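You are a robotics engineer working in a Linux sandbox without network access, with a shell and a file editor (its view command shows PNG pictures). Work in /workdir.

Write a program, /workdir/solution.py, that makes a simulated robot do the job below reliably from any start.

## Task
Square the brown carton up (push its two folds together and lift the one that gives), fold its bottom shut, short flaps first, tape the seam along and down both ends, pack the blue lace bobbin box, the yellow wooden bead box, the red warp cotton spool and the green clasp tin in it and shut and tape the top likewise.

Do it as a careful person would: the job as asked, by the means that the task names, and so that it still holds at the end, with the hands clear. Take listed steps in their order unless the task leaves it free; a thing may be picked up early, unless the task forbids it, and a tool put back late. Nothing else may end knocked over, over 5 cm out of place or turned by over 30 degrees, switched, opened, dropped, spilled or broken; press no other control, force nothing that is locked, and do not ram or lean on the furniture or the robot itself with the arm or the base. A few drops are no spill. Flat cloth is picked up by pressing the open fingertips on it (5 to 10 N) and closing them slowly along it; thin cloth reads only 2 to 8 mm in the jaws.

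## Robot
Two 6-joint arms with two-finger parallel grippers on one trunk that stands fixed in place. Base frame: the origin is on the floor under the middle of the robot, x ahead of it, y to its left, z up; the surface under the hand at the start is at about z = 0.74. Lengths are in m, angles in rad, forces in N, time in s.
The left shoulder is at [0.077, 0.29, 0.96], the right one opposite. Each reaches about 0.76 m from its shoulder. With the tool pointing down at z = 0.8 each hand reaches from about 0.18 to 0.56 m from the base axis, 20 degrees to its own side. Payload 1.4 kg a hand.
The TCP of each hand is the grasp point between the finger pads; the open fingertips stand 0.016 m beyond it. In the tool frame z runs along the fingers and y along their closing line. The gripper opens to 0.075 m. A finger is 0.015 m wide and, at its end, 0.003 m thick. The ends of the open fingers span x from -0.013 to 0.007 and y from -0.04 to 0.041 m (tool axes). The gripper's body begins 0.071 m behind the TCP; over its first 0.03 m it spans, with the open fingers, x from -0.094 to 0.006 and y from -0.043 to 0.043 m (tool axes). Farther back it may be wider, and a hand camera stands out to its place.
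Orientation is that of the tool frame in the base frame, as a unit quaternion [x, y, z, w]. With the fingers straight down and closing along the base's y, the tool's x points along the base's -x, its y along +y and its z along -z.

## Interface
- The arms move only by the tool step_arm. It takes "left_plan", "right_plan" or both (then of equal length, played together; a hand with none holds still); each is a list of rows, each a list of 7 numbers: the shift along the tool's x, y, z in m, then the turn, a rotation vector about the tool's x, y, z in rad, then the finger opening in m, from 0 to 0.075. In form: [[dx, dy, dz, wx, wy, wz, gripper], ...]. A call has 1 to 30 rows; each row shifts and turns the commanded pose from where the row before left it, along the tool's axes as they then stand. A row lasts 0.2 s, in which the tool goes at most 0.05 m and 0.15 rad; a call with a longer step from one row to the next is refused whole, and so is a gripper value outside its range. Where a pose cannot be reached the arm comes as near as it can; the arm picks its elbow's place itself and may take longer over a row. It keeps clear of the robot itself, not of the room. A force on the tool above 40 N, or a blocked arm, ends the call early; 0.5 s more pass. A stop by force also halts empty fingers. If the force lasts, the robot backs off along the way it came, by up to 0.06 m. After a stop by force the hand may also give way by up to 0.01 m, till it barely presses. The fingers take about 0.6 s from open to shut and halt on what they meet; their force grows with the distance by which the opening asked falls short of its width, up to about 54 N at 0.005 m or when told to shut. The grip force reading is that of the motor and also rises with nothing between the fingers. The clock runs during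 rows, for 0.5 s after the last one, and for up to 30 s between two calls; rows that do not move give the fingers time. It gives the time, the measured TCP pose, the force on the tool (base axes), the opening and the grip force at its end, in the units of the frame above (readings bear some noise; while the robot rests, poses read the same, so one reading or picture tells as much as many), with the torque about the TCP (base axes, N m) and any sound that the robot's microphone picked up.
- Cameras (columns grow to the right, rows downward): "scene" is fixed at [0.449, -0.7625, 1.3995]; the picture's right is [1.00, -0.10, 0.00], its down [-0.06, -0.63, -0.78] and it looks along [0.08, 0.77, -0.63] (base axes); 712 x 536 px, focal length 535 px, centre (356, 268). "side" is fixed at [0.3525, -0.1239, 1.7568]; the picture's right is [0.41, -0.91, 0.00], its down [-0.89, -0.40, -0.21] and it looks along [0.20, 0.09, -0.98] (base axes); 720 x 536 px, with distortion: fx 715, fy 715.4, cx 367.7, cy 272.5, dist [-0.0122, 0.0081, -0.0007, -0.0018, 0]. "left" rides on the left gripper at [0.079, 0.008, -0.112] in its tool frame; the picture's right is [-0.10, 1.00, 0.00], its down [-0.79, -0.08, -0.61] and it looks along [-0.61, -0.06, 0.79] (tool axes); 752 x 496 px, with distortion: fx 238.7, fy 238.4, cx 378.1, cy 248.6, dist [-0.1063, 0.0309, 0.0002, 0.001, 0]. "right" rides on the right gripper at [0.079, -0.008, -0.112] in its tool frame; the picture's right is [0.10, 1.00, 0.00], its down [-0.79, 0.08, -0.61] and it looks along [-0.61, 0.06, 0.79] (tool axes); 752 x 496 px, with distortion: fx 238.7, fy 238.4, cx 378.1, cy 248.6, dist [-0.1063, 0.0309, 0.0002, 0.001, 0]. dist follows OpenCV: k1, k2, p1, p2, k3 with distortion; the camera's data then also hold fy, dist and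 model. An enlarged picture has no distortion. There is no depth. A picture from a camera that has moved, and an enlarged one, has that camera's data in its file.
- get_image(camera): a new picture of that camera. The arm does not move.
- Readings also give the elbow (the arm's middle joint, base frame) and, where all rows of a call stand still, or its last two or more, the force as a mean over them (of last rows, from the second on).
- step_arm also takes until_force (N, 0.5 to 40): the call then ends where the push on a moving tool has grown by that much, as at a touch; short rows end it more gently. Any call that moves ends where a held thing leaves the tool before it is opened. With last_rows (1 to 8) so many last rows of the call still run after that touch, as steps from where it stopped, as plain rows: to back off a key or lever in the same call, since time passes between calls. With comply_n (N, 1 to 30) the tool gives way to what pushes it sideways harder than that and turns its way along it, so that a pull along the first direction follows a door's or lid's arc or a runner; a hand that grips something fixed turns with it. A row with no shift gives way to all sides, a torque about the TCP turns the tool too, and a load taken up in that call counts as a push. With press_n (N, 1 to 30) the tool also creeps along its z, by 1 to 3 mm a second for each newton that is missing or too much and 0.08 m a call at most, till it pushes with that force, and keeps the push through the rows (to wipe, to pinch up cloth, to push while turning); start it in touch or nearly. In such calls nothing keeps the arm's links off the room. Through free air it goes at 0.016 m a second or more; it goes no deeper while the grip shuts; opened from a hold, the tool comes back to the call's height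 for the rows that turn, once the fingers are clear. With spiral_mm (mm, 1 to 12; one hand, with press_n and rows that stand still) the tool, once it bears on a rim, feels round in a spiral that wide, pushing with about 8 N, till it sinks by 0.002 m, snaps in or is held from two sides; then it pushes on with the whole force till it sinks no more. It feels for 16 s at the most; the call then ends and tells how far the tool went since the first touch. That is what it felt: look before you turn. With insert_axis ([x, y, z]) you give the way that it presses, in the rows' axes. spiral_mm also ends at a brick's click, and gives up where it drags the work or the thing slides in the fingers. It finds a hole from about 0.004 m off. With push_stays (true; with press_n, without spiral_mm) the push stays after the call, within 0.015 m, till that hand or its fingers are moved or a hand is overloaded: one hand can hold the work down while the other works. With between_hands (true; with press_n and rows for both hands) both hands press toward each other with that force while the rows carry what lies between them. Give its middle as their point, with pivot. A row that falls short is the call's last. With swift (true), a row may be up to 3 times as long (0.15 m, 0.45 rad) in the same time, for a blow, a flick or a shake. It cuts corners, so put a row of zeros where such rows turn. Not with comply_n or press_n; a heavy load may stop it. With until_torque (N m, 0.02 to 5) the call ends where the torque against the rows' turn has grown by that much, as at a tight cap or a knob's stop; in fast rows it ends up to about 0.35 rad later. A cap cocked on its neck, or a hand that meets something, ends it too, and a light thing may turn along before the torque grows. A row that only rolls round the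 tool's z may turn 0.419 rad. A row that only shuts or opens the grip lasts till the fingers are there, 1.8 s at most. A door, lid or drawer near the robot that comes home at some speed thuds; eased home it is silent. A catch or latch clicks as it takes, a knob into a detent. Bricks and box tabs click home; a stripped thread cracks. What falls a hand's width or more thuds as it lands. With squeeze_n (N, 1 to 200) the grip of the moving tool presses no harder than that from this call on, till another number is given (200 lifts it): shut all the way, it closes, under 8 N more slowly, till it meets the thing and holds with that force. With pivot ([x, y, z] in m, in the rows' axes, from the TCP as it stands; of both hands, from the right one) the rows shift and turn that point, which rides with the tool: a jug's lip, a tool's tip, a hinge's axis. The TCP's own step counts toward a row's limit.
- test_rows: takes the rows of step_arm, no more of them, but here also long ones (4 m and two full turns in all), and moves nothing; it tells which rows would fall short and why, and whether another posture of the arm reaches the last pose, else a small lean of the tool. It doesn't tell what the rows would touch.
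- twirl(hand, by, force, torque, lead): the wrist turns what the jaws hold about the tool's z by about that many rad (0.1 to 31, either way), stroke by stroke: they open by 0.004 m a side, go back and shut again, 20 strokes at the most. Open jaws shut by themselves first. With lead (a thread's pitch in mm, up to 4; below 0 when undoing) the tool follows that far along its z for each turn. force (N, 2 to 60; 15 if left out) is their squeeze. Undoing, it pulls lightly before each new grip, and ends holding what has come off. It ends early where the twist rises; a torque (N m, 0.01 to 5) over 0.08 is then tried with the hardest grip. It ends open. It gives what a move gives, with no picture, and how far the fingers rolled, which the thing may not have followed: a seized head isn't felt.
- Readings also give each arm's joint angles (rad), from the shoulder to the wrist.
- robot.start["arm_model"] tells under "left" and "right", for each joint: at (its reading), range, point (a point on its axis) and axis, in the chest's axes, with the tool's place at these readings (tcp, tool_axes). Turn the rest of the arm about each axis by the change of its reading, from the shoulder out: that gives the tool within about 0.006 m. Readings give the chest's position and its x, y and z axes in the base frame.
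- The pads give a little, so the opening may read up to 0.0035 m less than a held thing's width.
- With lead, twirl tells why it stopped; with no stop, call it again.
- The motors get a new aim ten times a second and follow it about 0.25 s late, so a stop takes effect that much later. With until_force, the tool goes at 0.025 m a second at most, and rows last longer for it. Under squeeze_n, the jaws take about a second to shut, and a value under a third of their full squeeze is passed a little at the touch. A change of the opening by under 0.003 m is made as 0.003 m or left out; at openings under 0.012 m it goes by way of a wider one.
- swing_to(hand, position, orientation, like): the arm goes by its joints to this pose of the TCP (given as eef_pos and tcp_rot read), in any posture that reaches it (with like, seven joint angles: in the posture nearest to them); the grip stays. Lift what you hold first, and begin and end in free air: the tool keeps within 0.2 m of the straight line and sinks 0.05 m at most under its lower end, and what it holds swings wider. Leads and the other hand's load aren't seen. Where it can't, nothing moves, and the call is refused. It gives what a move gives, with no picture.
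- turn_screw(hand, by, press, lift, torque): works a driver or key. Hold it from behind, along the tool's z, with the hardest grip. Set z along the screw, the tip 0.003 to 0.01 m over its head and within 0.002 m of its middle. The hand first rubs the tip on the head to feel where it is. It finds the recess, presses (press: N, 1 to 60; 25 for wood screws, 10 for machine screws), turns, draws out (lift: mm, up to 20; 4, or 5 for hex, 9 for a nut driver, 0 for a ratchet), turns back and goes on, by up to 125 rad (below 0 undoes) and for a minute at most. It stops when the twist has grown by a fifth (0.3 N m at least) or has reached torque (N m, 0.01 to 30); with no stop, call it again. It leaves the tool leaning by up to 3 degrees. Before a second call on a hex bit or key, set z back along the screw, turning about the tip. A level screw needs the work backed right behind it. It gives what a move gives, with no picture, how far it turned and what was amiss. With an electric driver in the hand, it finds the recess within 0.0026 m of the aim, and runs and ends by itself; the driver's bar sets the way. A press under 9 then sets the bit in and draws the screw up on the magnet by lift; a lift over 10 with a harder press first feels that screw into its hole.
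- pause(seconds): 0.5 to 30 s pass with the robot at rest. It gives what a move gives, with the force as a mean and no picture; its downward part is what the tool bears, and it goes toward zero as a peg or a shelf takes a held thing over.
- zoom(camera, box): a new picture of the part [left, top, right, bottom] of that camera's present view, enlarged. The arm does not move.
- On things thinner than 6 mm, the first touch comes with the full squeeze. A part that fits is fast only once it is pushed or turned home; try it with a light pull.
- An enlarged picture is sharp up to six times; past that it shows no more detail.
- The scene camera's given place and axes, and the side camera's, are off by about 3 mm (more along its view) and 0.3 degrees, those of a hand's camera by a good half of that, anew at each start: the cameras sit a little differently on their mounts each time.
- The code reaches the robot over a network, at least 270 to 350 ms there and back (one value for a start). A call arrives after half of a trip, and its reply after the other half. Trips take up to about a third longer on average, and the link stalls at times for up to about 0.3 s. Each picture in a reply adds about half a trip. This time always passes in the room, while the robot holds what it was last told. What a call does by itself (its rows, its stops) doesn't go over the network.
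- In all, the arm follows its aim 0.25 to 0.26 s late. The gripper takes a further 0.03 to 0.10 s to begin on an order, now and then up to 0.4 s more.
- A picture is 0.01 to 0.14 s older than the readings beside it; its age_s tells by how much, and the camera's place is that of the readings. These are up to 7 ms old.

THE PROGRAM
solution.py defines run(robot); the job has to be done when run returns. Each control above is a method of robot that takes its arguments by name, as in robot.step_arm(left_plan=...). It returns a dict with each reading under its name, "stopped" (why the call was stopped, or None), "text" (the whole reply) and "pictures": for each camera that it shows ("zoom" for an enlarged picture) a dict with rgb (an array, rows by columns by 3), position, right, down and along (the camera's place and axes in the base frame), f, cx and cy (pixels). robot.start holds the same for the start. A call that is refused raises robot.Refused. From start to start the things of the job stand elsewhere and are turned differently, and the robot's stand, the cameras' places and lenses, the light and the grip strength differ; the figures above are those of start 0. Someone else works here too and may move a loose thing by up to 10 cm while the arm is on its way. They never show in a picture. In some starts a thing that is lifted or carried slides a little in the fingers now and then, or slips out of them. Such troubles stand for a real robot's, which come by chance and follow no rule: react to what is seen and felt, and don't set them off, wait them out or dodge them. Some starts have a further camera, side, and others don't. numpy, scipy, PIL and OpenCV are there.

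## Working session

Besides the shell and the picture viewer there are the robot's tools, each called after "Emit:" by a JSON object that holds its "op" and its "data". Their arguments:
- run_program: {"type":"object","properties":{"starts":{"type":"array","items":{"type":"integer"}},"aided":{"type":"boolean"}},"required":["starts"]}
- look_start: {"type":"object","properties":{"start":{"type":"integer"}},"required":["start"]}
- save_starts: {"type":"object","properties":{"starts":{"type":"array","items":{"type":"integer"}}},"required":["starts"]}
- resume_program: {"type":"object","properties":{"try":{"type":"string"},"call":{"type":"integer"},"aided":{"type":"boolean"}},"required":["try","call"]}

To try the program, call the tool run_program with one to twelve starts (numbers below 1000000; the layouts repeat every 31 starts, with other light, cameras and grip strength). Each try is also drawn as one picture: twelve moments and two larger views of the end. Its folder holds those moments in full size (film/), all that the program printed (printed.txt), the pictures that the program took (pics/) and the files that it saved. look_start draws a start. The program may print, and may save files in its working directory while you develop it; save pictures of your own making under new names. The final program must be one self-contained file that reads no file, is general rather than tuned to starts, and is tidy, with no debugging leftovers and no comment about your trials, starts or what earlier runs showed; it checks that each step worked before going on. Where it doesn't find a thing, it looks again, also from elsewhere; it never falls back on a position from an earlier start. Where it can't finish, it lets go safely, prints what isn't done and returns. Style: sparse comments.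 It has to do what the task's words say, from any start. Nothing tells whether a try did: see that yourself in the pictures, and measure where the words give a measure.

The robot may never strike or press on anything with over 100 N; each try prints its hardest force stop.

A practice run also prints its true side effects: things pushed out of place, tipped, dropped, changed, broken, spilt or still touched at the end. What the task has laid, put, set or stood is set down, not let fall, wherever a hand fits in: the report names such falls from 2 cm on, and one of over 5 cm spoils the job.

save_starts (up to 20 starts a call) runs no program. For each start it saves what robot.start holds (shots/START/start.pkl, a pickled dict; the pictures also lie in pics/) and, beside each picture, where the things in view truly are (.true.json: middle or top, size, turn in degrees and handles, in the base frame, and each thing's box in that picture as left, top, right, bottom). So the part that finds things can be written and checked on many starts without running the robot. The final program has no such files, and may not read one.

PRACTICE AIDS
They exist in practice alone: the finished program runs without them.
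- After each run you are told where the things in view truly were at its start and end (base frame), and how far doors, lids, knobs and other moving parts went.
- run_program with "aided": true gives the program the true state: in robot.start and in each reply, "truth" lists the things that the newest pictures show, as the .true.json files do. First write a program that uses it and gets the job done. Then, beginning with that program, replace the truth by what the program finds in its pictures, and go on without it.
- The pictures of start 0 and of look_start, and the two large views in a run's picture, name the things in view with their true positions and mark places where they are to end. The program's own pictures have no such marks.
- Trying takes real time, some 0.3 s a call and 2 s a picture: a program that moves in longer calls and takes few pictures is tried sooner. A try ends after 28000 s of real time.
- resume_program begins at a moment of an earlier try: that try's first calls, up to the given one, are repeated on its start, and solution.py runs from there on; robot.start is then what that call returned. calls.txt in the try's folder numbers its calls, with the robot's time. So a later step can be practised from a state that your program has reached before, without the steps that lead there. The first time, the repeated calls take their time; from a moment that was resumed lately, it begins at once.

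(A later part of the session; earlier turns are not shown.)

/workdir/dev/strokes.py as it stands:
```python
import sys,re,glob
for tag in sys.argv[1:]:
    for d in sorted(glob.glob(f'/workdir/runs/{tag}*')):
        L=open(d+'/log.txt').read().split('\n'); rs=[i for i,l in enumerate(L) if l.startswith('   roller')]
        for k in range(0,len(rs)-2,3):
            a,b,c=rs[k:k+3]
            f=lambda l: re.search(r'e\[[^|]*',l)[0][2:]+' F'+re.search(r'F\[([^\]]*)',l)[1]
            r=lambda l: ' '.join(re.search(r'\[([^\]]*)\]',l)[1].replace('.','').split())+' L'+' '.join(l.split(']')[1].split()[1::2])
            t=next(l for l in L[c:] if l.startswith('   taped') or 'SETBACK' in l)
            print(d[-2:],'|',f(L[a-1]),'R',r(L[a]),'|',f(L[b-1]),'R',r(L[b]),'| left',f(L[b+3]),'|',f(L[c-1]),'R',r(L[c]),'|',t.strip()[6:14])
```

```bash
cd /workdir/src; cat f_carton.py; sed -n '/^def tape/,$p' ../dev/src_073/i_tape.py; cat dev.py x_job.py; cat ../dev/ed.py
```

```text
# ---------------------------------------------------------------- watching the carton

class Carton:
    """The opened carton: its pose, its skew and the angles of the flaps at both ends."""

    def __init__(self, pose, skew=0.0, upper=(0, 0, 0, 0), lower=(0, 0, 0, 0)):
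        self.pose, self.skew, self.upper, self.lower = pose, skew, np.array(upper, float), np.array(lower, float)
        self.middle = pose((0, 0, -0.05))
        self.place = on_table((*self.middle[:2], bearing(pose.R[:, 1]) - np.pi / 2))
        self.tilt = np.arctan2(self.place.R[:, 0] @ pose.R[:, 2], pose.R[2, 2])
        self.support = 0.0

    def parts(self):
        return moved(self.pose, open_carton(self.skew, self.upper, self.lower))

    def bounds(self):
        return bounds(self.pose, open_carton(self.skew, self.upper, self.lower))

    def panels(self):
        """Boxes for the walls and the flaps."""
        walls = [(flat_pose((0, 0, -0.05), 0).shifted(s * vec(*at, 0)), vec(*half, 0.05)) for s in (1, -1)
                 for at, half in (((0.07, 0), (0.0015, 0.1)), ((0, 0.1), (0.07, 0.0015)))]
        return [(self.pose * pose, half) for pose, half in walls + flaps(1, self.upper) + flaps(-1, self.lower)]

    def resting(self, place, tilt):
        """This carton on the table, its middle over the place, rolled about the seam's direction."""
        pose = place * Pose((0, 0, 0), rot_y(tilt)) * flat_pose((0, 0, 0.05), 0)
        lowest = pose(np.vstack(open_carton(self.skew, self.upper, self.lower)[0][0]))[:, 2].min()
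        return Carton(pose.shifted((TABLE - lowest) * UP), self.skew, self.upper, self.lower)

    def other_end(self):
        return Carton(self.pose * Pose((0, 0, -0.1), rot_y(np.pi)), -self.skew, self.lower[[1, 0, 2, 3]], self.upper[[1, 0, 2, 3]])

    def fitted(self, views, loose=0.06, hanging=False):
        def carton(x):
            pose = self.pose.turned(self.pose.R[:, 1], x[4]).turned(UP, x[3], self.middle).shifted(x[:3])
            return Carton(pose, x[5], x[6:10], x[10:])
        spread = (0.008, 0.008, 0.008, 0.06, 0.2, 0.04) if hanging else (0.012, 0.012, 1e-4, 0.08, 1e-4, 0.04)
        fit = Fit(views, lambda x: carton(x).parts(), np.r_[np.zeros(5), self.skew, self.upper, self.lower],
                  np.r_[spread, loose * np.ones(4), np.where(self.lower > 1, 1e-4, 0.04)]).solve()
        found = carton(fit.x)
        found.support = fit.support
        log('   carton', numbers(found.place), np.degrees([found.place.yaw, found.tilt, found.skew, *found.upper, *found.lower]).round(),
            round(fit.support, 2))
        return found

    def sought(self, views):
        """This carton where its bulk best covers what is brown in the views."""
        points = np.dstack([GRID[::3, ::3], np.full(GRID[::3, ::3].shape[:2], TABLE + 0.08)]).reshape(-1, 3)
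        points = points[np.linalg.norm(points - self.middle, axis=1) < 0.42]
        seen = [points[v.sees(points)] for v in views]
        brown = [np.where(CARD.covers(v.colours(p)), 1, -1) for v, p in zip(views, seen)]
        planes = np.unique(ConvexHull(self.place.inv()(np.vstack(self.parts()[0][0]))).equations.round(3), axis=0)

        def cost(*x):
            back = on_table(x).inv()
            return -sum(b[np.isfinite(struck(planes, back(v.pose.p), (p - v.pose.p) @ back.R.T))].sum() for v, p, b in zip(views, seen, brown))
        here = numbers(self.place)
        return self.resting(on_table(cheapest(cost, *zip(here - (0.16, 0.16, 1), here + (0.16, 0.16, 1)))[0]), self.tilt)

    def variants(self, which, angle):
        """This carton with one or both of two upper flaps at another angle."""
        return [Carton(self.pose, self.skew, np.where(np.isin(range(4), some), angle, self.upper), self.lower)
                for some in (which[:1], which[1:], which)]

    def short_flaps_down(self, view):
        """Where an upright short flap would be, a look along the seam meets the dark inside or the table."""
        def gone(y):
            points = self.pose(np.mgrid[-0.055:0.055:12j, y:y:1j, 0.012:0.058:12j].reshape(3, -1).T)
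            colours = view.colours(points[view.sees(points)])
            if len(colours) < 50:
                return False
            dark, light = np.percentile(colours[:, 0] + 0.05, (5, 95))
            log('   gone', round(CARD.covers(colours).mean(), 2), round(light / dark, 1))
            return CARD.covers(colours).mean() < 0.5 or light > 5 * dark
        return gone(0.1) and gone(-0.1)

    def taped(self, views, percentile):
        """How much deeper the colour is along the seam than beside it: on top, and down both ends."""
        def contrast(points, normal):
            lines = [self.pose(vec(*points) + (x, 0, 0)) for x in (-0.048, -0.011, 0.011, 0.048)]
            best = np.full(len(points), -1.0)
            for v in views:
                if unit(v.pose.p - lines[1].mean(axis=0)) @ self.pose.R @ normal > 0.35:
                    depth = np.array([hue_and_depth(v.colours(line))[1] for line in lines])
                    seen = np.all([v.sees(line) for line in lines], axis=0)
                    best[seen] = np.maximum(best, depth[1:3].min(axis=0) - depth[::3].min(axis=0))[seen]
            return np.percentile(best, percentile)
        top = contrast([(0, y, 0.002) for y in np.linspace(-0.085, 0.085, 12)], UP)
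        return vec(top, *[contrast([(0, s * 0.1015, z) for z in np.linspace(-0.04, -0.01, 8)], vec(0, s, 0)) for s in (1, -1)])


def watching(hand, target, distance=0.25, lean=rad(38), aside=0.0):
    out = heading(bearing(target - shoulder(hand)) + aside)
    R = frame(mix(-UP, out, lean), -out)
    return eased(hand, Pose(target - R @ (-0.01, 0, distance), R))


def bounds(pose, parts):
    corners = np.vstack([s for solids, _, _ in parts for s in solids])
    return Pose(pose((corners.min(axis=0) + corners.max(axis=0)) / 2), pose.R), np.ptp(corners, axis=0) / 2


def room(A, *without):
    """Boxes that the hands keep clear of."""
    boxes = [PLATFORM, WALL] + A.leaflet + [bounds(pose, SHAPES[name]) for name, pose in A.things.items() if name not in without]
    return boxes + ([A.carton.bounds()] if A.carton and 'carton' not in without else [])


def look_all(A):
    return A.look(*HANDS, *A.fixed)


def step_back(A, target, aside=0.0):
    go(A, room(A), left=watching('left', target, 0.28, rad(48), rad(-20) + aside), right=watching('right', target, aside=rad(8) + aside),
       grip={h: OPEN for h in HANDS})


def inspect(A, loose=0.06):
    """Steps back from the opened carton and measures it; searches for it if it is not as supposed."""
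    def merit(carton):
        return carton.support + 0.15 * (carton.lower.max() > 1 and (carton.other_end().taped(views, 40) > 0.16).any())

    guesses, views = [A.carton] + A.doubts, []
    for aside, enough in (0, 0.49), (rad(25), 0.46), (rad(-20), 0.42):
        step_back(A, A.carton.middle, aside)
        views += look_all(A)
        found = max((g.fitted(views, loose) for g in guesses), key=merit)
        if found.support < 0.6:
            found = max([g.sought(views).fitted(views, loose).fitted(views, loose) for g in guesses] + [found], key=merit)
        if found.support > enough:
            A.carton, A.doubts = found, []
            truth(A)
            return views
    raise Trouble('the carton is not seen clearly')


def approach(A, grip, **poses):
    """Brings the hands near the opened carton, and makes sure that it is still there."""
    go(A, room(A), grip, **poses)
    found = A.carton.fitted(look_all(A))
    if found.support < 0.35 or not found.place.near(A.carton.place, 0.015, 8):
        raise Trouble('the carton has moved')
    return found
def taper(box, y, z, lean, force=(0, 0), x=0.0):
    roller = box((x, y, z))
    gun = gun_pose(roller, box.R[:, 1], lean)
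    return leaning('right', leaning('right', gun * WORK_GRIP, 5.3 * UP, gun((-0.11, 0.05, 0))), box.R @ (0, *force), roller)


def hold_pose(box, z, y=0.075, force=0.0, against=0.0):
    return leaning('left', box * tip_pose((0, y, z), (0, -np.tan(rad(42)), -1), (0, 1, 0)), -force * UP - against * box.R[:, 1])


def keep_pose(box, z, force=0.0, y=0.04):
    return leaning('left', box * tip_pose((0.05, y, z), (-1, -0.9, -1), (0, 1, 0)), -force * UP)


def tape(A):
    """The left hand holds the flaps down; the gun goes up one end, along the seam and down the other end."""
    box = A.carton.pose
    at = lambda *a, **k: taper(box, *a, **k)
    hold = lambda against: hold_pose(box, 0.006, force=16, against=against)
    seat = take_gun(A)
    approach(A, {'left': 0.06}, left=hold_pose(box, 0.08))
    A.move(left=hold_pose(box, 0.045), step=0.012)
    A.move(left=[hold_pose(box, z, force=f) for z, f in ((0.035, 3), (0.02, 7), (0.006, 14))], step=0.008)
    A.carton.upper[:2] = np.pi / 2
    go(A, room(A, 'gun'), right=at(-0.17, -0.04, 0, x=-0.03))
    check_seat(A, seat)
    A.move([hold(0), hold(0), hold(5)], [at(-0.135, -0.062, 0), at(-0.115, -0.062, 0), at(-0.115, -0.062, 0, (7, 0))], step=0.008, rest=4)
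    where(A)
    A.move(right=[at(-0.115, z, 0, (7, 1)) for z in (-0.055, -0.02)], step=0.004)
    A.move([hold(5), hold(4), hold(3), hold(1), hold(0)], [at(-0.115, -0.01, 0, (7, 1))]
           + [at(-0.103 - 0.012 * np.cos(a), 0.003 + 0.011 * np.sin(a), 5, (6 - 5 * np.sin(a), -7 * np.sin(a))) for a in rad([0, 30, 60, 90])]
           + [at(-0.02, 0.013, 10, (0.5, -8))], step=0.008)
    where(A)
    A.move(left=[hold_pose(box, 0.006, force=3), hold_pose(box, 0.03, 0.08)], step=0.012)
    A.move(left=keep_pose(box, 0.03), grip={'left': 0})
    A.move(left=[keep_pose(box, 0.005), keep_pose(box, 0.003, 12)], step=0.008)
    A.move(right=[at(0.04, 0.013, 15, (0.5, -7)), at(0.09, 0.013, 20, (0.5, -6)), at(0.108, 0.013, 25, (0, -2)), at(0.13, 0.008, 35),
                  at(0.13, -0.015, 58)], step=0.009)
    A.move(right=[at(0.113, -0.015, 58), at(0.113, -0.015, 58, (-3, 0)), at(0.113, -0.06, 58, (-3, -0.5))], step=0.008)
    where(A)
    A.heard = ''
    for lean in 42, 36, 31, 26:
        A.move(right=at(0.113, -0.06, lean, (-3, 0)), step=0.008)
        if 'snap' in A.heard:
            break
    A.move([keep_pose(box, 0.003, 6), keep_pose(box, 0.005), keep_pose(box, 0.05).back(0.05)],
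           [at(0.14, -0.055, 40), at(0.15, 0, 30), at(0.13, 0.06, 20)], step=0.015)
    rest(A, 'left')
    lay_gun(A)
# ---- dev only
import pickle, base64, zlib
np.set_printoptions(precision=4, suppress=True, linewidth=200)
LOG = open('log.txt', 'w')
REC = []


def log(*a):
    print(*a, file=LOG, flush=True)


class Proxy:
    def __init__(self, robot, n=0):
        self._r = robot
        self.n = n
        self.start = robot.start
        self.Refused = robot.Refused
        self.truth = {}; self.now = {}
        self._take(robot.start)

    def _take(self, r):
        t = r.get('truth')
        if t:
            t = t['things'] if isinstance(t, dict) else t
            self.now = {x['name']: x for x in t}
            self.truth.update(self.now)

    def __getattr__(self, name):
        f = getattr(self._r, name)
        def call(**kw):
            r = f(**kw)
            self.n += 1
            self._take(r)
            return r
        return call


_send = Arms.send


def send(self, track, **options):
    for h, t in track.items():
        ms = [margin(h, [actual(h, p, FAULT[h])]) for p in t]; m = min(ms)
        if m < 0.015:
            k = int(np.argmin(ms))
            log('   !!MARGIN', h, round(np.degrees(m), 1), 'call', self.robot.n + 1, 'row', k, np.round(np.degrees(joints(h, t[k])[0])))
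    n = max(map(len, track.values()))
    at = lambda h, k: actual(h, track[h][k], FAULT[h]) if h in track else self.cmd[h]
    apart = min((clear_of_balls(*[arm_balls(h, at(h, k), self.grip[h]) for h in HANDS]), k) for k in range(n))
    if apart[0] < 0.015:
        log('   !!APART', round(apart[0], 3), 'row', apart[1], 'of', n, 'call', self.robot.n + 1)
    aim = {h: actual(h, t[-1], FAULT[h]) for h, t in track.items()}
    try:
        return _send(self, track, **options)
    finally:
        report(self, track, aim)


def report(self, track, aim):
    REC.append((self.robot.n, {h: (c.p, c.R) for h, c in self.cmd.items()}, {k: v for k, v in self.state.items() if k != 'pictures'}))
    extra = [l[:110] for l in self.state['text'].split('\n') if not l.startswith(('time', 'left_', 'right_', 'chest', 'stops so')) and 'joints allow' not in l]
    for h in track:
        m = self.read(h)
        i = lambda v: ' '.join(f'{x:.0f}' for x in v)
        log(f"#{self.robot.n} t{self.state['time']:.0f} {h[0]} [{i(m.p * 1000)}] e[{i((m.p - aim[h].p) * 1000)}|"
            f"{i(np.degrees(Rot.from_matrix(m.R @ aim[h].R.T).as_rotvec()))}] F[{i(self.force(h))}] o{self.opening(h) * 1000:.1f}", extra or '')
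        extra = None


Arms.send = send


def show(arms, cam='scene', at=None, size=0.2):
    r = arms.robot
    if at is not None:
        c = CAMS[cam]
        q = np.array([c['right'], c['down'], c['along']]) @ (np.asarray(at) - c['position'])
        x, y, w = c['cx'] + c['f'] * q[0] / q[2], c['cy'] + c['f'] * q[1] / q[2], c['f'] * size / q[2]
        H, W = c['shape']
        x, y = np.clip(x, w, W - w), np.clip(y, 0.75 * w, H - 0.75 * w)
        r.zoom(camera=cam, box=[int(x - w), int(y - 0.75 * w), int(x + w), int(y + 0.75 * w)])
    else:
        r.get_image(camera=cam)
    th = getattr(r, 'now', {})
    short = lambda n: ''.join(w[0] for w in n.split()[2:4])
    log(f'   PIC{r.n}', ' '.join(f"{short(n)}={t['now']:.0f}" for n, t in sorted(th.items()) if 'now' in t and 'carton' in n),
        *[f"{n[-6:]}{t['centre']} {t.get('yaw', '')} {t.get('tilt', '')}" for n, t in sorted(th.items()) if n in ('brown carton', 'red tape gun')])
    return th


CAMS = {}


def truth(A):
    t = A.robot.truth
    if 'brown carton left wall' in t and 'brown carton right wall' in t:
        l, r = [vec(*t[f'brown carton {n} wall']['centre']) for n in HANDS]
        short = lambda n: ''.join(w[0] for w in n.split()[2:4])
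        log('   TRUE ', (l + r) / 2, round(np.degrees(bearing(l - r)) - 90), ' '.join(f"{short(n)}={x['now']:.0f}" for n, x in sorted(t.items()) if 'now' in x and 'carton' in n))


def begin(robot, packed=None):
    """Returns the robot and a dict of saved variables."""
    if packed is None:
        arms = Robot(Proxy(robot))
        for k, c in robot.start['pictures'].items():
            CAMS[k] = {**{a: b for a, b in c.items() if a != 'rgb'}, 'shape': c['rgb'].shape[:2]}
        return arms, {}
    n, state, cams, truth, saved = loads(zlib.decompress(base64.b64decode(packed)))
    arms = Robot.__new__(Robot)
    arms.carton = None; arms.heard = ''; arms.held = {}; arms.packed = {}; arms.doubts = []; arms.home = None; arms.table = None
    arms.__dict__.update(state); FAULT.update(state['fault'])
    arms.robot, arms.state = Proxy(robot, n), robot.start
    if arms.carton: c = arms.carton; arms.carton = Carton(c.pose, c.skew, c.upper, c.lower)
    arms.robot.truth = truth
    CAMS.update(cams)
    return arms, saved


def dumps(x):
    import io
    class P(pickle.Pickler):
        def persistent_id(self, o):
            if isinstance(o, type) and globals().get(o.__name__) is o:
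                return o.__name__
    f = io.BytesIO(); P(f, protocol=2).dump(x)
    return f.getvalue()


def loads(b):
    import io
    class U(pickle.Unpickler):
        def persistent_load(self, name):
            return globals()[name]
    return U(io.BytesIO(b)).load()


def mark(arms, name, **saved):
    if not REC or REC[-1][0] != arms.robot.n:
        arms.move(right=arms.cmd['right'])
    arms.fault = dict(FAULT)
    data = (arms.robot.n, {k: v for k, v in arms.__dict__.items() if k not in ('robot', 'state')}, CAMS, arms.robot.truth, saved)
    open(f'ck_{name}.txt', 'w').write(base64.b64encode(zlib.compress(dumps(data))).decode())
    pickle.dump(REC, open('rec.pkl', 'wb'))
    log(f'== MARK {name} call {arms.robot.n}')



_view = Robot.view
VIEWS = []


def view(self, camera, pic):
    v = _view(self, camera, pic)
    VIEWS.append((self.robot.n, camera, {k: x for k, x in self.state.items() if k not in ('pictures', 'truth', 'arm_model')},
                  {k: x for k, x in pic.items() if k != 'rgb'}, v.pose.p, v.pose.R, v.balls, dict(self.robot.now)))
    pickle.dump(VIEWS, open('views.pkl', 'wb'))
    return v


Robot.view = view

FAKE = False


def where(A, cam=None, **k):
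    G = A.carton.pose.inv() * A.read('right') * WORK_GRIP.inv()
    msg = f"   roller {np.round(G.p * 1000)} lean {np.degrees(np.arctan2(-G.R[1, 0], -G.R[2, 0])):.0f} side {np.degrees(np.arcsin(G.R[0, 0])):.0f} yaw {np.degrees(np.arcsin(G.R[1, 2])):.0f}"
    if cam:
        th = show(A, cam, **k)
        if 'red tape gun' in th:
            c = A.carton.pose.inv()(th['red tape gun']['centre'])
            msg += f" true-est centre {np.round((c - G((-0.1415, 0.0505, 0))) * 1000)}"
    log(msg)


def true_box(A):
    t = A.robot.now
    g = lambda n: vec(*t[n]['centre']) if n in t else None
    l, r, f, b = g('brown carton left wall'), g('brown carton right wall'), g('brown carton'), g('brown carton back wall')
    c = (l + r) / 2 if l is not None and r is not None else (f + b) / 2 if b is not None and f is not None else None
    if c is None or f is None:
        return log('   BOX ?', l, r, f, b)
    x = unit(c - f)
    log('   BOX', c, 'roll', round(np.degrees(np.arctan2(-x[2], np.hypot(x[0], x[1])))), 'left', l, 'right', r)


def true_of(A, name):
    t = A.robot.now.get({'gun': 'red tape gun'}.get(name, name))
    return t and (t['centre'], t.get('yaw'), t.get('tilt'))
WATCH = False


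def run(robot):
    A, S = begin(robot, CK)
    for k, (what, *step) in enumerate(JOB):
        if k < FIRST or FIRST == 0 and k <= S.get('k', -1):
            continue
        log('==== STEP', k, what, 't', A.state['time'])
        try:
            insist(A, *step)
        except Stuck as trouble:
            print(f'Not done ({trouble}): ' + '; '.join(s[0] for s in JOB[k:]))
            return
        if k in (5, 12, 14):
            show(A, at=A.carton.middle, size=0.22)
        mark(A, f's{k}', k=k)
        if k >= LAST:
            return
def sub(f, *pairs):
    s=open(f).read()
    for a,b in zip(pairs[::2],pairs[1::2]):
        assert s.count(a)==1,(f,a,s.count(a))
        s=s.replace(a,b)
    open(f,'w').write(s)
def between(f,a,b,new):
    s=open(f).read(); i=s.index(a); j=s.index(b,i) if b else len(s)
    open(f,'w').write(s[:i]+new+s[j:])
```

```bash
cd /workdir/src; sed -n '1,140p' d_eye.py
```

```text
# ---------------------------------------------------------------- pictures

def camera_pose(pic):
    return Pose(pic['position'], Rot.from_matrix(np.column_stack([pic['right'], pic['down'], pic['along']])).as_matrix())


def nudge(x):
    return Pose(x[:3], Rot.from_rotvec(x[3:6]).as_matrix())


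class View:
    """A picture, with colours scaled to make the table grey, and the balls that hide parts of it."""

    def __init__(self, pic, pose, balls, name='', slack=(0.002, 0.007)):
        self.pose, self.balls, self.name, self.slack = pose, balls, name, np.repeat(slack, 3)
        self.focal = vec(pic['f'], pic.get('fy', pic['f']))
        self.centre = vec(pic['cx'], pic['cy']) - 0.5
        self.dist = pic.get('dist', (0,) * 5)
        self.rgb = np.asarray(pic['rgb'], np.float32)
        spots = np.array([(x, y, TABLE) for x in np.arange(0.33, 0.63, 0.015) for y in np.arange(-0.55, 0.4, 0.015)])
        colours = self.sample(self.rgb, self.project(spots[self.sees(spots)])) + 1
        colours = colours[np.abs(np.log(colours / colours[:, 1:2])).max(axis=1) < 0.3]
        self.grey = np.median(colours, axis=0) if len(colours) > 15 else vec(110, 115, 110)

    def project(self, points, pose=None):
        q = (pose or self.pose).inv()(points)
        xy = q[..., :2] / np.maximum(q[..., 2:], 0.3 * np.linalg.norm(q, axis=-1, keepdims=True))
        k1, k2, p1, p2, k3 = self.dist
        r = (xy ** 2).sum(axis=-1, keepdims=True)
        xy = xy * (1 + r * (k1 + r * (k2 + r * k3)) + 2 * xy @ vec(p2, p1)[:, None]) + r * vec(p2, p1)
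        return xy * self.focal + self.centre

    def colours(self, points):
        return self.sample(self.rgb, self.project(points)) / self.grey

    def sees(self, points):
        uv = self.project(points)
        inside = ((uv > 3) & (uv < vec(*self.rgb.shape[1::-1]) - 4)).all(axis=1)
        rays = points - self.pose.p
        length = np.linalg.norm(rays, axis=1, keepdims=True)
        centres = self.balls[:, :3] - self.pose.p
        along = rays / length @ centres.T
        hidden = (along > 0) & (along < length) & ((centres ** 2).sum(axis=1) - along ** 2 < self.balls[:, 3] ** 2)
        return inside & ~hidden.any(axis=1) & (rays @ self.pose.R[:, 2] > 0.35 * length[:, 0])

    @staticmethod
    def sample(image, uv):
        if not uv.size:
            return np.zeros(uv.shape[:-1] + image.shape[2:])
        grid = uv.reshape(len(uv), -1, 2).astype(np.float32)
        return cv2.remap(image, grid, None, cv2.INTER_LINEAR, borderMode=cv2.BORDER_REPLICATE).reshape(uv.shape[:-1] + image.shape[2:])


def struck(planes, origin, rays):
    """Where rays enter a convex solid, in ray lengths; infinite for a miss."""
    slope = rays @ planes[:, :3].T
    t = -(planes[:, :3] @ origin + planes[:, 3]) / np.where(np.abs(slope) < 1e-12, 1e-12, slope)
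    enter, leave = np.where(slope < 0, t, 0).max(axis=1), np.where(slope < 0, np.inf, t).min(axis=1)
    return np.where(enter < leave, enter, np.inf)


def outline(view, pose, solids, others=(), spacing=4):
    """Points on the outline of convex solids, as weights of their corners, and the outward direction in the picture."""
    eye, corners = pose.p, np.vstack(solids)
    hulls = [ConvexHull(s) for s in solids]
    ends, shares, outs, first = [], [], [], 0
    for solid, hull in zip(solids, hulls):
        front = hull.equations[:, :3] @ eye + hull.equations[:, 3] > 0
        for face, k in zip(*np.nonzero(front[:, None] & ~front[hull.neighbors])):
            pair = np.delete(hull.simplices[face], k)
            a, b = solid[pair] - eye
            n = int(np.linalg.norm(unit(a) - unit(b)) * view.focal[0] / spacing + 0.6)
            out = unit(np.cross(a, b))
            ends += [first + pair] * n
            shares += list((np.arange(n) + 0.5) / max(n, 1))
            outs += [out * np.sign(out @ (eye - solid.mean(axis=0)))] * n
        first += len(solid)
    weights = np.zeros((len(ends), len(corners)))
    if not ends:
        return weights, np.zeros((0, 2))
    ends, shares = np.array(ends), np.array(shares)
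    weights[np.arange(len(ends))[:, None], ends] = np.column_stack([1 - shares, shares])
    points = weights @ corners
    beside = points - eye + np.array(outs) * np.linalg.norm(points - eye, axis=1, keepdims=True) * 1.2 / view.focal[0]
    keep = view.sees(view.pose(pose.inv()(points)))
    for hull in hulls:
        keep &= np.isinf(struck(hull.equations, eye, beside))
    for solid in others:
        keep &= struck(ConvexHull(solid).equations, eye, beside) > 0.97
    uv = view.project(points, pose)
    along = view.project(points + 0.01 * (corners[ends[:, 1]] - corners[ends[:, 0]]), pose) - uv
    normal = along[:, ::-1] * (1, -1) / (np.linalg.norm(along, axis=1, keepdims=True) + 1e-12)
    normal *= np.sign(((view.project(eye + beside, pose) - uv) * normal).sum(axis=1, keepdims=True))
    return weights[keep], normal[keep]


def edge_profiles(view, uv, normal, paint, reach):
    """How much the picture looks like an outer edge of that paint, at half-pixel steps across the outline."""
    steps = np.arange(-reach - 2, reach + 2.1, 0.5)
    spots = uv[:, None] + steps[:, None] * normal[:, None]
    side = normal[:, None, ::-1] * (1, -1)
    colour = sum(view.sample(view.rgb, spots + k * side) for k in (-1.3, 0, 1.3)) / 3 / view.grey
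    hue = paint.level((colour[:, 2:] + colour[:, :-2]) / 2)
    gate = ndimage.maximum_filter1d(hue[:, :-6] - hue[:, 6:], 7, axis=1)
    rise = np.linalg.norm(colour[:, 2:-6] + colour[:, 3:-5] - colour[:, 5:-3] - colour[:, 6:-2], axis=2)
    return np.clip((gate - 0.15) / 0.25, 0, 1) * (rise / (ndimage.maximum_filter1d(rise, 7, axis=1) + 1e-6)) ** 4


class Fit:
    """Fits numbers, and a little slack in each camera's place, to outlines in pictures.

    shapes(x) lists (solids, paint, other solids); place(x, view) is that view's camera pose."""

    def __init__(self, views, shapes, guess, spread, place=lambda x, view: view.pose):
        self.views, self.shapes, self.place, self.size = views, shapes, place, len(guess)
        self.guess = np.concatenate([guess, np.zeros(6 * len(views))])
        self.spread = np.concatenate([spread] + [v.slack for v in views])
        self.all = self.guess.copy()
        self.error = np.array(spread, float)
        self.hits = self.counts = np.zeros((len(views), 1))

    @property
    def x(self):
        return self.all[:self.size]

    @property
    def support(self):
        return self.hits.sum() / (self.counts.sum() + 10)

    def slack(self, k):
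        return self.all[self.size + 6 * k:self.size + 6 * k + 6]

    def camera(self, k, x=None):
        return self.place(self.x if x is None else x, self.views[k]) * nudge(self.slack(k))

    def linearise(self, reach):
        tried = [self.x] + list(self.x + 1e-3 * np.diag(self.spread[:self.size]))
        shapes = [self.shapes(x) for x in tried]
```

```bash
cd /workdir; python3 dev/strokes.py 075 2>&1 | tail -40; cat dev/t_taped2.py
```

```text
31 | 26 -26 -1 F4 -4 -5 R 3 -110 -56 L-1 1 -0 | 20 -10 25 F2 -1 9 R 4 -61 18 L17 1 1 | left -2 -15 29 F-2 2 14 | -7 17 -5 F-4 3 -1 R 1 114 -64 L58 0 0 | [0.3995 
31 | 26 -25 -2 F7 -4 -3 R 4 -109 -59 L-1 1 -0 | 17 -1 23 F3 -2 7 R 10 -42 15 L14 2 -0 | left -2 -14 25 F0 0 13 | -6 20 -5 F-5 3 -1 R 6 117 -66 L57 1 0 | [0.3939 
33 | 26 -24 -2 F5 -5 -4 R 5 -108 -57 L-1 1 -0 | 22 -13 23 F2 -1 7 R 1 -66 16 L18 0 2 | left -2 -15 26 F2 2 15 | -8 16 -4 F-4 3 -1 R 0 114 -62 L58 0 0 | [0.4121 
33 | 29 -23 -2 F9 -5 -4 R 7 -109 -58 L-1 1 -0 | 17 -1 21 F2 -1 7 R 8 -42 13 L14 2 -0 | left 2 -14 23 F-2 2 13 | -7 18 -6 F-5 2 -1 R 4 115 -66 L57 0 1 | [0.4113 
36 | 25 -26 -3 F3 -4 -5 R 4 -109 -59 L-1 1 -0 | 26 -24 20 F4 -5 6 R -10 -89 15 L22 -2 3 | left -3 -14 27 F-1 3 15 | -7 17 -4 F-4 4 -1 R 0 113 -61 L58 0 1 | [0.3855 
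36 | 27 -23 -3 F6 -5 -4 R 6 -109 -59 L-1 1 -1 | 15 -2 20 F3 -1 7 R 8 -44 13 L15 2 -1 | left -0 -15 23 F1 3 14 | -9 17 -7 F-4 3 -2 R 3 116 -67 L57 1 -0 | [0.3479 
38 | 25 -26 -4 F7 -6 -4 R 3 -109 -60 L-1 1 -0 | 27 -26 16 F6 -6 4 R -16 -94 13 L22 -3 4 | left -1 -6 12 F1 -3 6 | -3 2 -5 F-1 -1 -1 R -20 90 -48 L64 -4 3 | [-0.0055
42 | 26 -25 -3 F7 -6 -4 R 2 -109 -58 L-1 1 -1 | 28 -23 20 F5 -5 5 R -9 -91 16 L22 -2 3 | left -1 -5 11 F-5 3 6 | -2 3 -7 F-0 -0 -2 R -17 90 -51 L63 -3 3 | [ 0.0067
44 | 25 -26 -3 F4 -5 -3 R 3 -109 -59 L-1 1 -0 | 27 -29 11 F8 -7 -1 R -20 -95 7 L22 -4 3 | left -2 -10 16 F-4 2 7 | -3 3 -6 F-1 0 -2 R -19 89 -49 L64 -3 3 | [-0.1069
44 | 25 -25 -3 F6 -5 -2 R 3 -108 -59 L-1 1 -0 | 28 -30 10 F9 -7 -2 R -22 -95 6 L22 -5 5 | left -5 -10 18 F-0 -0 9 | -3 2 -4 F0 -1 -3 R -20 89 -46 L64 -4 3 | [-0.1815
48 | 27 -24 -2 F7 -6 -3 R 6 -110 -58 L-0 1 -0 | 19 -5 26 F3 -1 7 R 11 -52 18 L16 2 0 | left -3 -13 26 F-3 2 13 | -9 18 -7 F-4 4 -1 R 2 115 -65 L58 0 0 | [0.3847 
48 | 31 -23 -2 F6 -5 -3 R 8 -114 -58 L-0 1 -0 | 18 0 22 F4 -1 8 R 12 -48 15 L14 2 -1 | left 1 -14 22 F0 2 12 | -8 18 -6 F-4 2 -2 R 5 112 -66 L57 1 -0 | [0.3767 
48 | 28 -24 -1 F6 -4 -4 R 6 -113 -58 L-0 1 -0 | 16 0 22 F4 -1 7 R 10 -45 14 L14 2 -1 | left 0 -12 22 F-1 2 11 | -9 20 -7 F-4 4 -1 R 5 115 -69 L57 1 -0 | [0.3833 
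50 | 24 -26 -3 F7 -6 -3 R 3 -108 -58 L-1 1 -0 | 26 -20 23 F3 -4 7 R -2 -85 18 L22 -1 2 | left -4 -14 28 F1 2 15 | -7 18 -6 F-3 4 -2 R 1 117 -65 L57 0 0 | [0.3932 
50 | 30 -23 -3 F6 -5 -3 R 6 -111 -59 L-1 1 -1 | 20 -3 23 F1 -1 8 R 10 -53 16 L16 2 -0 | left 0 -15 24 F-2 2 13 | -10 18 -6 F-4 4 -1 R 4 118 -68 L57 1 -1 | [0.3871 
53 | 25 -25 -3 F5 -5 -2 R 3 -108 -59 L-1 0 -0 | 21 -8 23 F2 -0 7 R 6 -59 15 L17 1 1 | left -3 -15 28 F-3 5 14 | -6 17 -4 F-3 4 -2 R 2 115 -63 L58 0 0 | [0.3895 
53 | 27 -23 -2 F2 -4 -4 R 6 -107 -58 L-1 1 -1 | 13 1 16 F3 -1 5 R 5 -29 12 L12 1 -0 | left -0 -13 24 F-3 3 12 | -6 21 -6 F-4 3 -1 R 6 120 -61 L57 1 0 | [0.3729 
55 | 26 -25 -3 F7 -6 -3 R 3 -110 -59 L-1 1 -0 | 19 -4 23 F2 -0 8 R 9 -50 15 L15 1 1 | left -2 -15 27 F-3 2 14 | -7 17 -6 F-4 3 -1 R 0 113 -64 L58 -0 1 | [0.3878 
55 | 27 -23 -1 F4 -5 -4 R 5 -109 -57 L-1 1 -1 | 15 -1 20 F3 -1 6 R 8 -37 13 L13 1 -0 | left -2 -14 23 F-1 3 12 | -8 18 -4 F-4 1 -4 R 3 116 -63 L57 1 -0 | [0.3844 
59 | 29 -24 -2 F6 -5 -3 R 4 -111 -57 L-1 1 -0 | 21 -5 24 F3 -1 8 R 9 -57 17 L16 1 1 | left -3 -15 28 F1 3 15 | -7 17 -6 F-4 2 -1 R 3 114 -65 L57 0 0 | [0.3696 
59 | 30 -22 -3 F2 -3 -4 R 7 -109 -58 L-1 1 -0 | 17 1 19 F2 -1 7 R 10 -40 13 L14 1 -0 | left -0 -15 24 F-1 2 14 | -7 20 -7 F-4 3 -2 R 6 118 -68 L57 1 0 | [0.3438 
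72 | 29 -26 -5 F4 -4 -4 R 4 -111 -60 L-1 1 -0 | 30 -23 19 F4 -4 5 R -8 -94 15 L22 -2 3 | left -0 -10 16 F0 -1 10 | -1 -0 -7 F-1 -1 -2 R -20 85 -50 L64 -3 3 | [-0.011 
72 | 25 -27 -3 F2 -5 -5 R 2 -111 -59 L-1 1 0 | 21 -6 26 F2 -1 9 R 11 -58 18 L16 2 1 | left -4 -15 28 F-2 2 15 | -8 18 -8 F-4 4 -1 R 0 114 -67 L57 0 0 | [0.3958 
72 | 27 -24 -4 F2 -3 -5 R 3 -110 -60 L-1 1 -0 | 20 -3 22 F2 -1 7 R 11 -51 15 L16 2 0 | left -0 -15 26 F-1 2 13 | -10 17 -10 F-4 2 -1 R 0 116 -70 L57 0 -0 | [-0.001 
72 | 26 -24 -1 F8 -5 -3 R 5 -111 -58 L-0 1 -0 | 16 0 23 F1 -2 5 R 11 -40 15 L14 2 -0 | left -2 -13 24 F1 2 14 | -8 20 -7 F-5 3 -1 R 2 118 -67 L57 0 0 | [0.3915 
exec(open('/workdir/src/lib.py').read())
import re
M={'depth':lambda c:hue_and_depth(c)[1],'rg':lambda c:np.log((c[...,0]+0.03)/(c[...,1]+0.03)),'rb':lambda c:np.log((c[...,0]+0.03)/(c[...,2]+0.03))}
def taped(c,views,m,percentile=10):
    return np.max([taped1(c,views,m,d) for d in (-0.008,0,0.008)],axis=0)
def taped1(c,views,m,d,percentile=10):
    def contrast(points, normal):
        lines = [c.pose(vec(*points) + (x+d, 0, 0)) for x in (-0.048, -0.011, 0.011, 0.048)]
        best = np.full(len(points), -1.0)
        for v in views:
            if unit(v.pose.p - lines[1].mean(axis=0)) @ c.pose.R @ normal > 0.35:
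                depth = np.array([m(v.colours(line)) for line in lines])
                seen = np.all([v.sees(line) for line in lines], axis=0)
                best[seen] = np.maximum(best, depth[1:3].min(axis=0) - depth[::3].min(axis=0))[seen]
        return np.percentile(best, percentile)
    top = contrast([(0, y, 0.002) for y in np.linspace(-0.085, 0.085, 12)], UP)
    return vec(top, *[contrast([(0, s * 0.1015, z) for z in np.linspace(-0.04, -0.01, 8)], vec(0, s, 0)) for s in (1, -1)])
for tag in sys.argv[1:]:
    L=open(run_dir(tag)+'/log.txt').read().split('\n'); step=0
    for i,l in enumerate(L):
        if l.startswith('==== STEP'): step=int(l.split()[2])
        if l.startswith('   taped'):
            n=int(re.match(r'#(\d+)',L[i-1])[1])+1
            vs=as_seen(tag,range(n-6,n+1))
            cs=[]
            for k in L[i-2::-1]:
                if k.startswith('#'): break
                if k.startswith('   carton'): cs.append((float(k.split()[-1]),[float(x) for x in re.search(r'\[([^\]]*)\]',k)[1].split()]))
            c=state_of(tag,f's{step-1}').carton; c.upper[:2]=np.pi/2
            c=c.resting(on_table(max(cs)[1]),0).fitted(vs[:-1])
            print(tag[-2:],step,*[taped(c,vs,m).round(2) for m in M.values()],flush=True)
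```

```bash
cd /workdir; python3 dev/strokes.py 073 2>&1 | cut -c1-110 | tail -30; sed -n '165,299p' src/d_eye.py
```

```text
25 | 28 -24 -4 F6 -6 -2 R 5 -109 -59 L-1 1 -0 | 10 -1 12 F2 -1 6 R 5 -30 17 L11 1 -0 | left -2 -13 28 F1 2 15 
25 | 29 -23 -3 F5 -3 -3 R 4 -108 -58 L-1 0 -1 | 7 -0 7 F4 -2 4 R -1 -25 13 L10 -0 -0 | left -1 -12 25 F1 2 13 
26 | 28 -26 -4 F4 -6 -4 R 3 -113 -60 L-0 1 -0 | 10 0 14 F4 -1 6 R 8 -33 20 L13 1 -0 | left -2 -15 28 F2 2 16 |
26 | 26 -25 -2 F2 -4 -5 R 4 -111 -59 L-1 1 -0 | 9 0 12 F4 -0 6 R 5 -30 17 L12 1 -0 | left -1 -12 24 F-0 1 14 |
27 | 27 -26 -4 F7 -5 -3 R 4 -111 -59 L-1 1 0 | 9 -0 14 F1 -2 6 R 7 -31 19 L12 1 -0 | left -3 -15 28 F1 0 14 | 
27 | 29 -23 -2 F8 -5 -4 R 5 -110 -57 L-1 1 -0 | 7 0 10 F3 -0 4 R 2 -26 15 L11 0 -0 | left 1 -15 24 F2 2 12 | -
28 | 26 -28 -4 F3 -5 -4 R 2 -111 -60 L-1 1 -0 | 9 -2 12 F3 -1 5 R 6 -33 17 L12 1 -0 | left -3 -14 27 F-5 3 13 
28 | 28 -24 -1 F1 -4 -6 R 7 -112 -57 L-0 1 -1 | 5 0 8 F3 -1 4 R 1 -24 13 L11 0 -0 | left -2 -15 27 F-0 1 12 | 
28 | 28 -25 -3 F6 -5 -3 R 6 -115 -59 L0 1 -1 | 8 -1 11 F4 -1 3 R 4 -27 16 L11 1 -0 | left -3 -14 27 F-2 3 13 |
28 | 28 -25 -3 F3 -5 -4 R 7 -114 -59 L0 1 -0 | 8 -0 11 F3 -1 6 R 5 -29 17 L12 1 -0 | left -2 -14 27 F-4 3 12 |
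28 | 25 -25 -1 F3 -4 -2 R 4 -108 -57 L-1 1 -1 | 5 -0 7 F3 -1 4 R 0 -23 12 L11 0 -0 | left -0 -13 23 F-3 3 11 |
29 | 28 -25 -3 F4 -5 -5 R 5 -111 -59 L-1 1 -0 | 10 -2 13 F3 -2 7 R 7 -34 18 L12 1 -1 | left -3 -14 26 F1 0 15 
29 | 24 -25 -4 F5 -6 -3 R 1 -107 -61 L-1 0 -1 | 8 -1 9 F1 -2 4 R 4 -29 14 L12 1 -0 | left -1 -14 23 F3 1 12 | 
30 | 24 -25 -5 F7 -6 -4 R 3 -108 -60 L-1 1 -0 | 6 -1 10 F3 -1 4 R 3 -28 16 L12 1 -0 | left -3 -15 29 F-3 4 16 
30 | 27 -22 -2 F8 -6 -4 R 7 -108 -58 L-1 1 -0 | 6 1 7 F0 -1 1 R 3 -24 13 L11 1 -0 | left 2 -15 27 F1 2 14 | -8
35 | 30 -23 -4 F9 -4 -3 R 4 -108 -58 L-2 1 -0 | 11 0 13 F4 -0 6 R 7 -32 18 L12 1 -0 | left -1 -15 28 F1 1 16 |
35 | 28 -23 -2 F8 -4 -4 R 6 -109 -58 L-1 1 -1 | 7 1 11 F5 0 3 R 5 -25 15 L11 1 -0 | left -2 -15 23 F-3 4 14 | 
37 | 25 -25 -4 F8 -5 -4 R 3 -109 -59 L-1 1 -0 | 6 -1 12 F3 -1 6 R 3 -28 17 L12 1 -1 | left -4 -15 27 F-0 2 14 
37 | 26 -23 -1 F5 -5 -4 R 6 -108 -58 L-1 1 -1 | 8 1 10 F3 -0 3 R 5 -26 15 L11 1 -0 | left -2 -15 23 F0 1 14 | 
41 | 28 -24 -5 F9 -6 -3 R 5 -110 -60 L-1 1 -0 | 5 1 9 F2 -0 5 R 2 -23 15 L11 0 -0 | left -2 -16 28 F0 2 15 | -
41 | 29 -23 -2 F3 -4 -6 R 6 -110 -58 L-1 1 -1 | 7 -2 5 F4 -1 3 R -2 -24 11 L10 -0 -0 | left 1 -15 24 F-3 3 14 
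41 | 29 -21 -2 F8 -4 -4 R 7 -111 -58 L-0 1 -1 | 4 0 5 F2 -1 3 R -2 -20 11 L10 -0 0 | left 1 -14 24 F-1 4 15 | 
41 | 29 -24 -2 F6 -5 -4 R 6 -115 -58 L0 1 -1 | 3 1 6 F3 -0 4 R -3 -18 11 L10 -1 -0 | left 1 -13 24 F-3 3 13 | 
41 | 29 -26 -2 F9 -5 -3 R 4 -114 -59 L-0 1 -0 | 4 1 5 F3 -0 3 R -1 -20 11 L10 -0 -0 | left 2 -14 24 F0 2 14 | 
41 | 30 -25 -1 F7 -4 -4 R 7 -115 -58 L0 2 -1 | 4 -1 6 F3 -1 3 R -3 -20 12 L10 -0 0 | left 1 -14 24 F0 1 12 | -
41 | 30 -24 -1 F6 -5 -5 R 7 -115 -57 L0 1 -1 | 4 -1 6 F3 -1 3 R -2 -21 12 L10 -0 -0 | left 1 -14 24 F0 4 15 | 
41 | 30 -24 -0 F3 -4 -5 R 8 -116 -57 L1 1 -1 | 2 -0 5 F3 -0 2 R -4 -17 11 L10 -0 -0 | left 1 -15 25 F-3 4 14 |
41 | 26 -24 -1 F2 -4 -5 R 5 -110 -58 L-0 1 -0 | 7 2 11 F4 -0 5 R 5 -25 16 L11 1 -0 | left -2 -15 23 F-4 4 12 |
54 | 26 -24 -2 F4 -5 -4 R 6 -108 -57 L-1 1 -0 | 10 1 13 F2 -1 4 R 8 -33 18 L13 1 -0 | left -1 -15 28 F-0 1 15 
54 | 29 -22 -2 F6 -6 -5 R 9 -108 -58 L-1 2 -0 | 8 1 9 F2 -0 4 R 4 -26 15 L11 1 -0 | left 2 -15 24 F-3 3 14 | -
        def struck_edges(moves, blur):
            wide = ndimage.maximum_filter1d(edges, 2 * int(2 * blur) + 1, axis=1)
            index = np.rint((moves @ slopes.T + reach) * 2).astype(int)
            return wide[np.arange(count), np.clip(index, 0, len(steps) - 1)] * ((index >= 0) & (index < len(steps)))

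        def descend(move, widest):
            for width in np.geomspace(widest, 1.0, 8):
                pull = edges * np.exp(-0.5 * ((steps - (slopes @ move)[:, None]) / width) ** 2)
                mass = pull.sum(axis=1) + 1e-9
                weight = mass / (mass + 1) / (3 + width ** 2)
                normal = slopes.T * weight @ slopes + np.eye(size)
                move = np.linalg.solve(normal, slopes.T @ (weight * (pull @ steps) / mass) - known)
            return move, normal

        tries = [descend(np.zeros(size), reach / 3)]
        if search and count:
            moves = np.zeros((3000, size))
            moves[:, :self.size] = np.random.default_rng(0).normal(size=(3000, self.size)) - known[:self.size]
            best = np.argsort(-struck_edges(moves, reach / 10).sum(axis=1))[:6]
            tries += [descend(m, reach / 8 + 1) for m in moves[best]]
        moves = np.array([m for m, _ in tries])
        hits = struck_edges(moves, 1)
        k = np.argmax(hits.sum(axis=1) - 1.5 * ((moves + known) ** 2).sum(axis=1))
        self.all = self.all + moves[k] * self.spread
        self.error = (np.sqrt(np.diag(np.linalg.inv(tries[k][1]))) * self.spread)[:self.size]
        self.hits, self.counts = [np.bincount(owners, w, len(self.views) * parts).reshape(-1, parts) for w in (hits[k], None)]
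        return self

    def solve(self, reach=30):
        return self.improve(reach, True).improve(max(reach // 3, 6), True).improve(5)


# ---------------------------------------------------------------- shapes

def hue_and_depth(colours):
    mean = colours.mean(axis=-1, keepdims=True)
    chroma = (colours - mean) / (mean + 0.08)
    return np.arctan2(chroma @ (0, 0.866, -0.866), chroma @ (1, -0.5, -0.5)), np.linalg.norm(chroma, axis=-1)


class Paint:
    """A range of hues (degrees) and saturations, against the table's grey."""

    def __init__(self, hue, width, least, most=9):
        self.hue, self.width, self.least, self.most = rad(hue), rad(width), least, most
        self.tint = 1.15 * np.cos(self.hue - rad([0, 120, 240]))

    def level(self, colours):
        return colours @ self.tint / (colours.mean(axis=-1) + 0.075)

    def covers(self, colours):
        hue, depth = hue_and_depth(colours)
        return (np.abs(wrap(hue - self.hue)) < self.width) & (depth > self.least) & (depth < self.most)


class Label:
    def level(self, colours):
        return 0.7 * np.log(colours[..., 0] + 0.05)


GREY = Paint(0, 181, -1, 0.16)
BROWN, TAPE, CARD, YELLOW = Paint(30, 10, 0.2, 0.52), Paint(28, 8, 0.52), Paint(30, 12, 0.2), Paint(45, 9, 0.45)
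RED, GREEN, BLUE = Paint(2, 13, 0.45), Paint(135, 35, 0.2), Paint(-141, 25, 0.2)
CUBE = np.array([(x, y, z) for x in (-1, 1) for y in (-1, 1) for z in (-1, 1)], float)


def block(centre, half):
    return CUBE * half + centre


def drum(centre, radius, half, bevel=0.0, sides=14):
    rings = [(radius, half - bevel)] + [(radius - bevel, half)] * (bevel > 0)
    return np.array([heading(2 * np.pi * k / sides) * r * 1.012 + s * z * UP for k in range(sides) for r, z in rings for s in (-1, 1)]) + centre


def flat_carton():
    def sheet(length, a, b):
        return np.array([(x, y, z + t) for x in (-length, length) for y, z in (a, b) for t in (-0.0015, 0.0015)])
    return [sheet(0.12, (-0.028, 0.0015), (0.17, 0.0015)), sheet(0.117, (-0.17, 0.0065), (-0.032, 0.0017)),
            sheet(0.117, (0.032, 0.0095), (0.17, 0.0047)), sheet(0.12, (-0.17, 0.01), (0.028, 0.01))]


ITEMS = {'blue lace bobbin box': (BLUE, (0.115, 0.04, 0.028)), 'yellow wooden bead box': (YELLOW, (0.075, 0.05, 0.036)),
         'red warp cotton spool': (RED, (0.047, 0.047, 0.043)), 'green clasp tin': (GREEN, (0.049, 0.049, 0.035))}
ROUND = [name for name, (_, size) in ITEMS.items() if size[0] == size[1]]
GUN_MIDDLE = flat_pose((0.1415, -0.0505, 0.029), 0)


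def item_shape(name):
    length, width, height = ITEMS[name][1]
    if name not in ROUND:
        return block((0, 0, height / 2), vec(length, width, height) / 2)
    return drum((0, 0, height / 2), width / 2 - 0.0005, height / 2, 0.004 if 'spool' in name else 0.0)


def gun_parts():
    """Roll and handle; the origin is the roller's middle, x runs from the handle to it."""
    roll = drum((-0.105, 0.058, -0.0005), 0.0525, 0.0262, sides=20)
    handle = block((-0.23, 0.0334, 0.002), (0.0646, 0.009, 0.015))
    plate = np.array([(*xy, z) for xy in ((-0.179, 0.02), (-0.179, 0.075), (-0.071, 0.075), (0.004, 0)) for z in (-0.029, -0.027)])
    return [([roll], TAPE, [handle, plate]), ([handle], RED, [roll, plate])]


def lying(roll, pitch, height):
    return Pose(height * UP, rot_y(rad(pitch)) @ rot((1, 0, 0), rad(roll))) * flat_pose(-0.029 * UP, 0)


def moved(pose, parts):
    return [([pose(s) for s in solids], paint, [pose(s) for s in others]) for solids, paint, others in parts]


def item_parts(name):
    if 'tin' in name:
        return [([item_shape(name)], GREEN, []), ([drum((0, 0, 0.035), 0.0218, 0.0002)], Label(), [])]
    return [([item_shape(name)], ITEMS[name][0], [])]


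def flaps(end, angles):
    """Boxes for the flaps at +x, -x (the long ones), +y and -y, each turned inward by its angle."""
    boxes = []
    for out, angle in zip(np.array([(1, 0, 0), (-1, 0, 0), (0, 1, 0), (0, -1, 0)]), angles):
        hinge = out * (0.07, 0.1, 0) + (end * (0.05 - 0.003 * abs(out[1])) - 0.05) * UP
        axes = np.column_stack([mix(end * UP, -out, angle), np.cross(UP, out), mix(out, end * UP, angle)])
        boxes.append((Pose(hinge + 0.035 * axes[:, 0], axes), vec(0.035, 0.098 if out[0] else 0.067, 0.0015)))
    return boxes


def open_carton(skew, upper, lower):
    """The origin is the middle of the upper rim and y runs along the seam."""
    solids = [block((0, 0, -0.05), (0.0715, 0.1015, 0.0485))] + [p(CUBE * half) for p, half in flaps(1, upper) + flaps(-1, lower)]
    return [([s @ np.array([[np.cos(skew), np.sin(skew), 0], [0, 1, 0], [0, 0, 1]]) for s in solids], BROWN, [])]


ON_PLATE, ON_HUB, ON_EDGE = lying(0, 0, 0.029), lying(180, -2.7, 0.027), lying(90, -6.4, 0.046)
SHAPES = {'carton': [(flat_carton(), BROWN, [])], 'gun': moved(GUN_MIDDLE, gun_parts()), **{name: item_parts(name) for name in ITEMS}}
```

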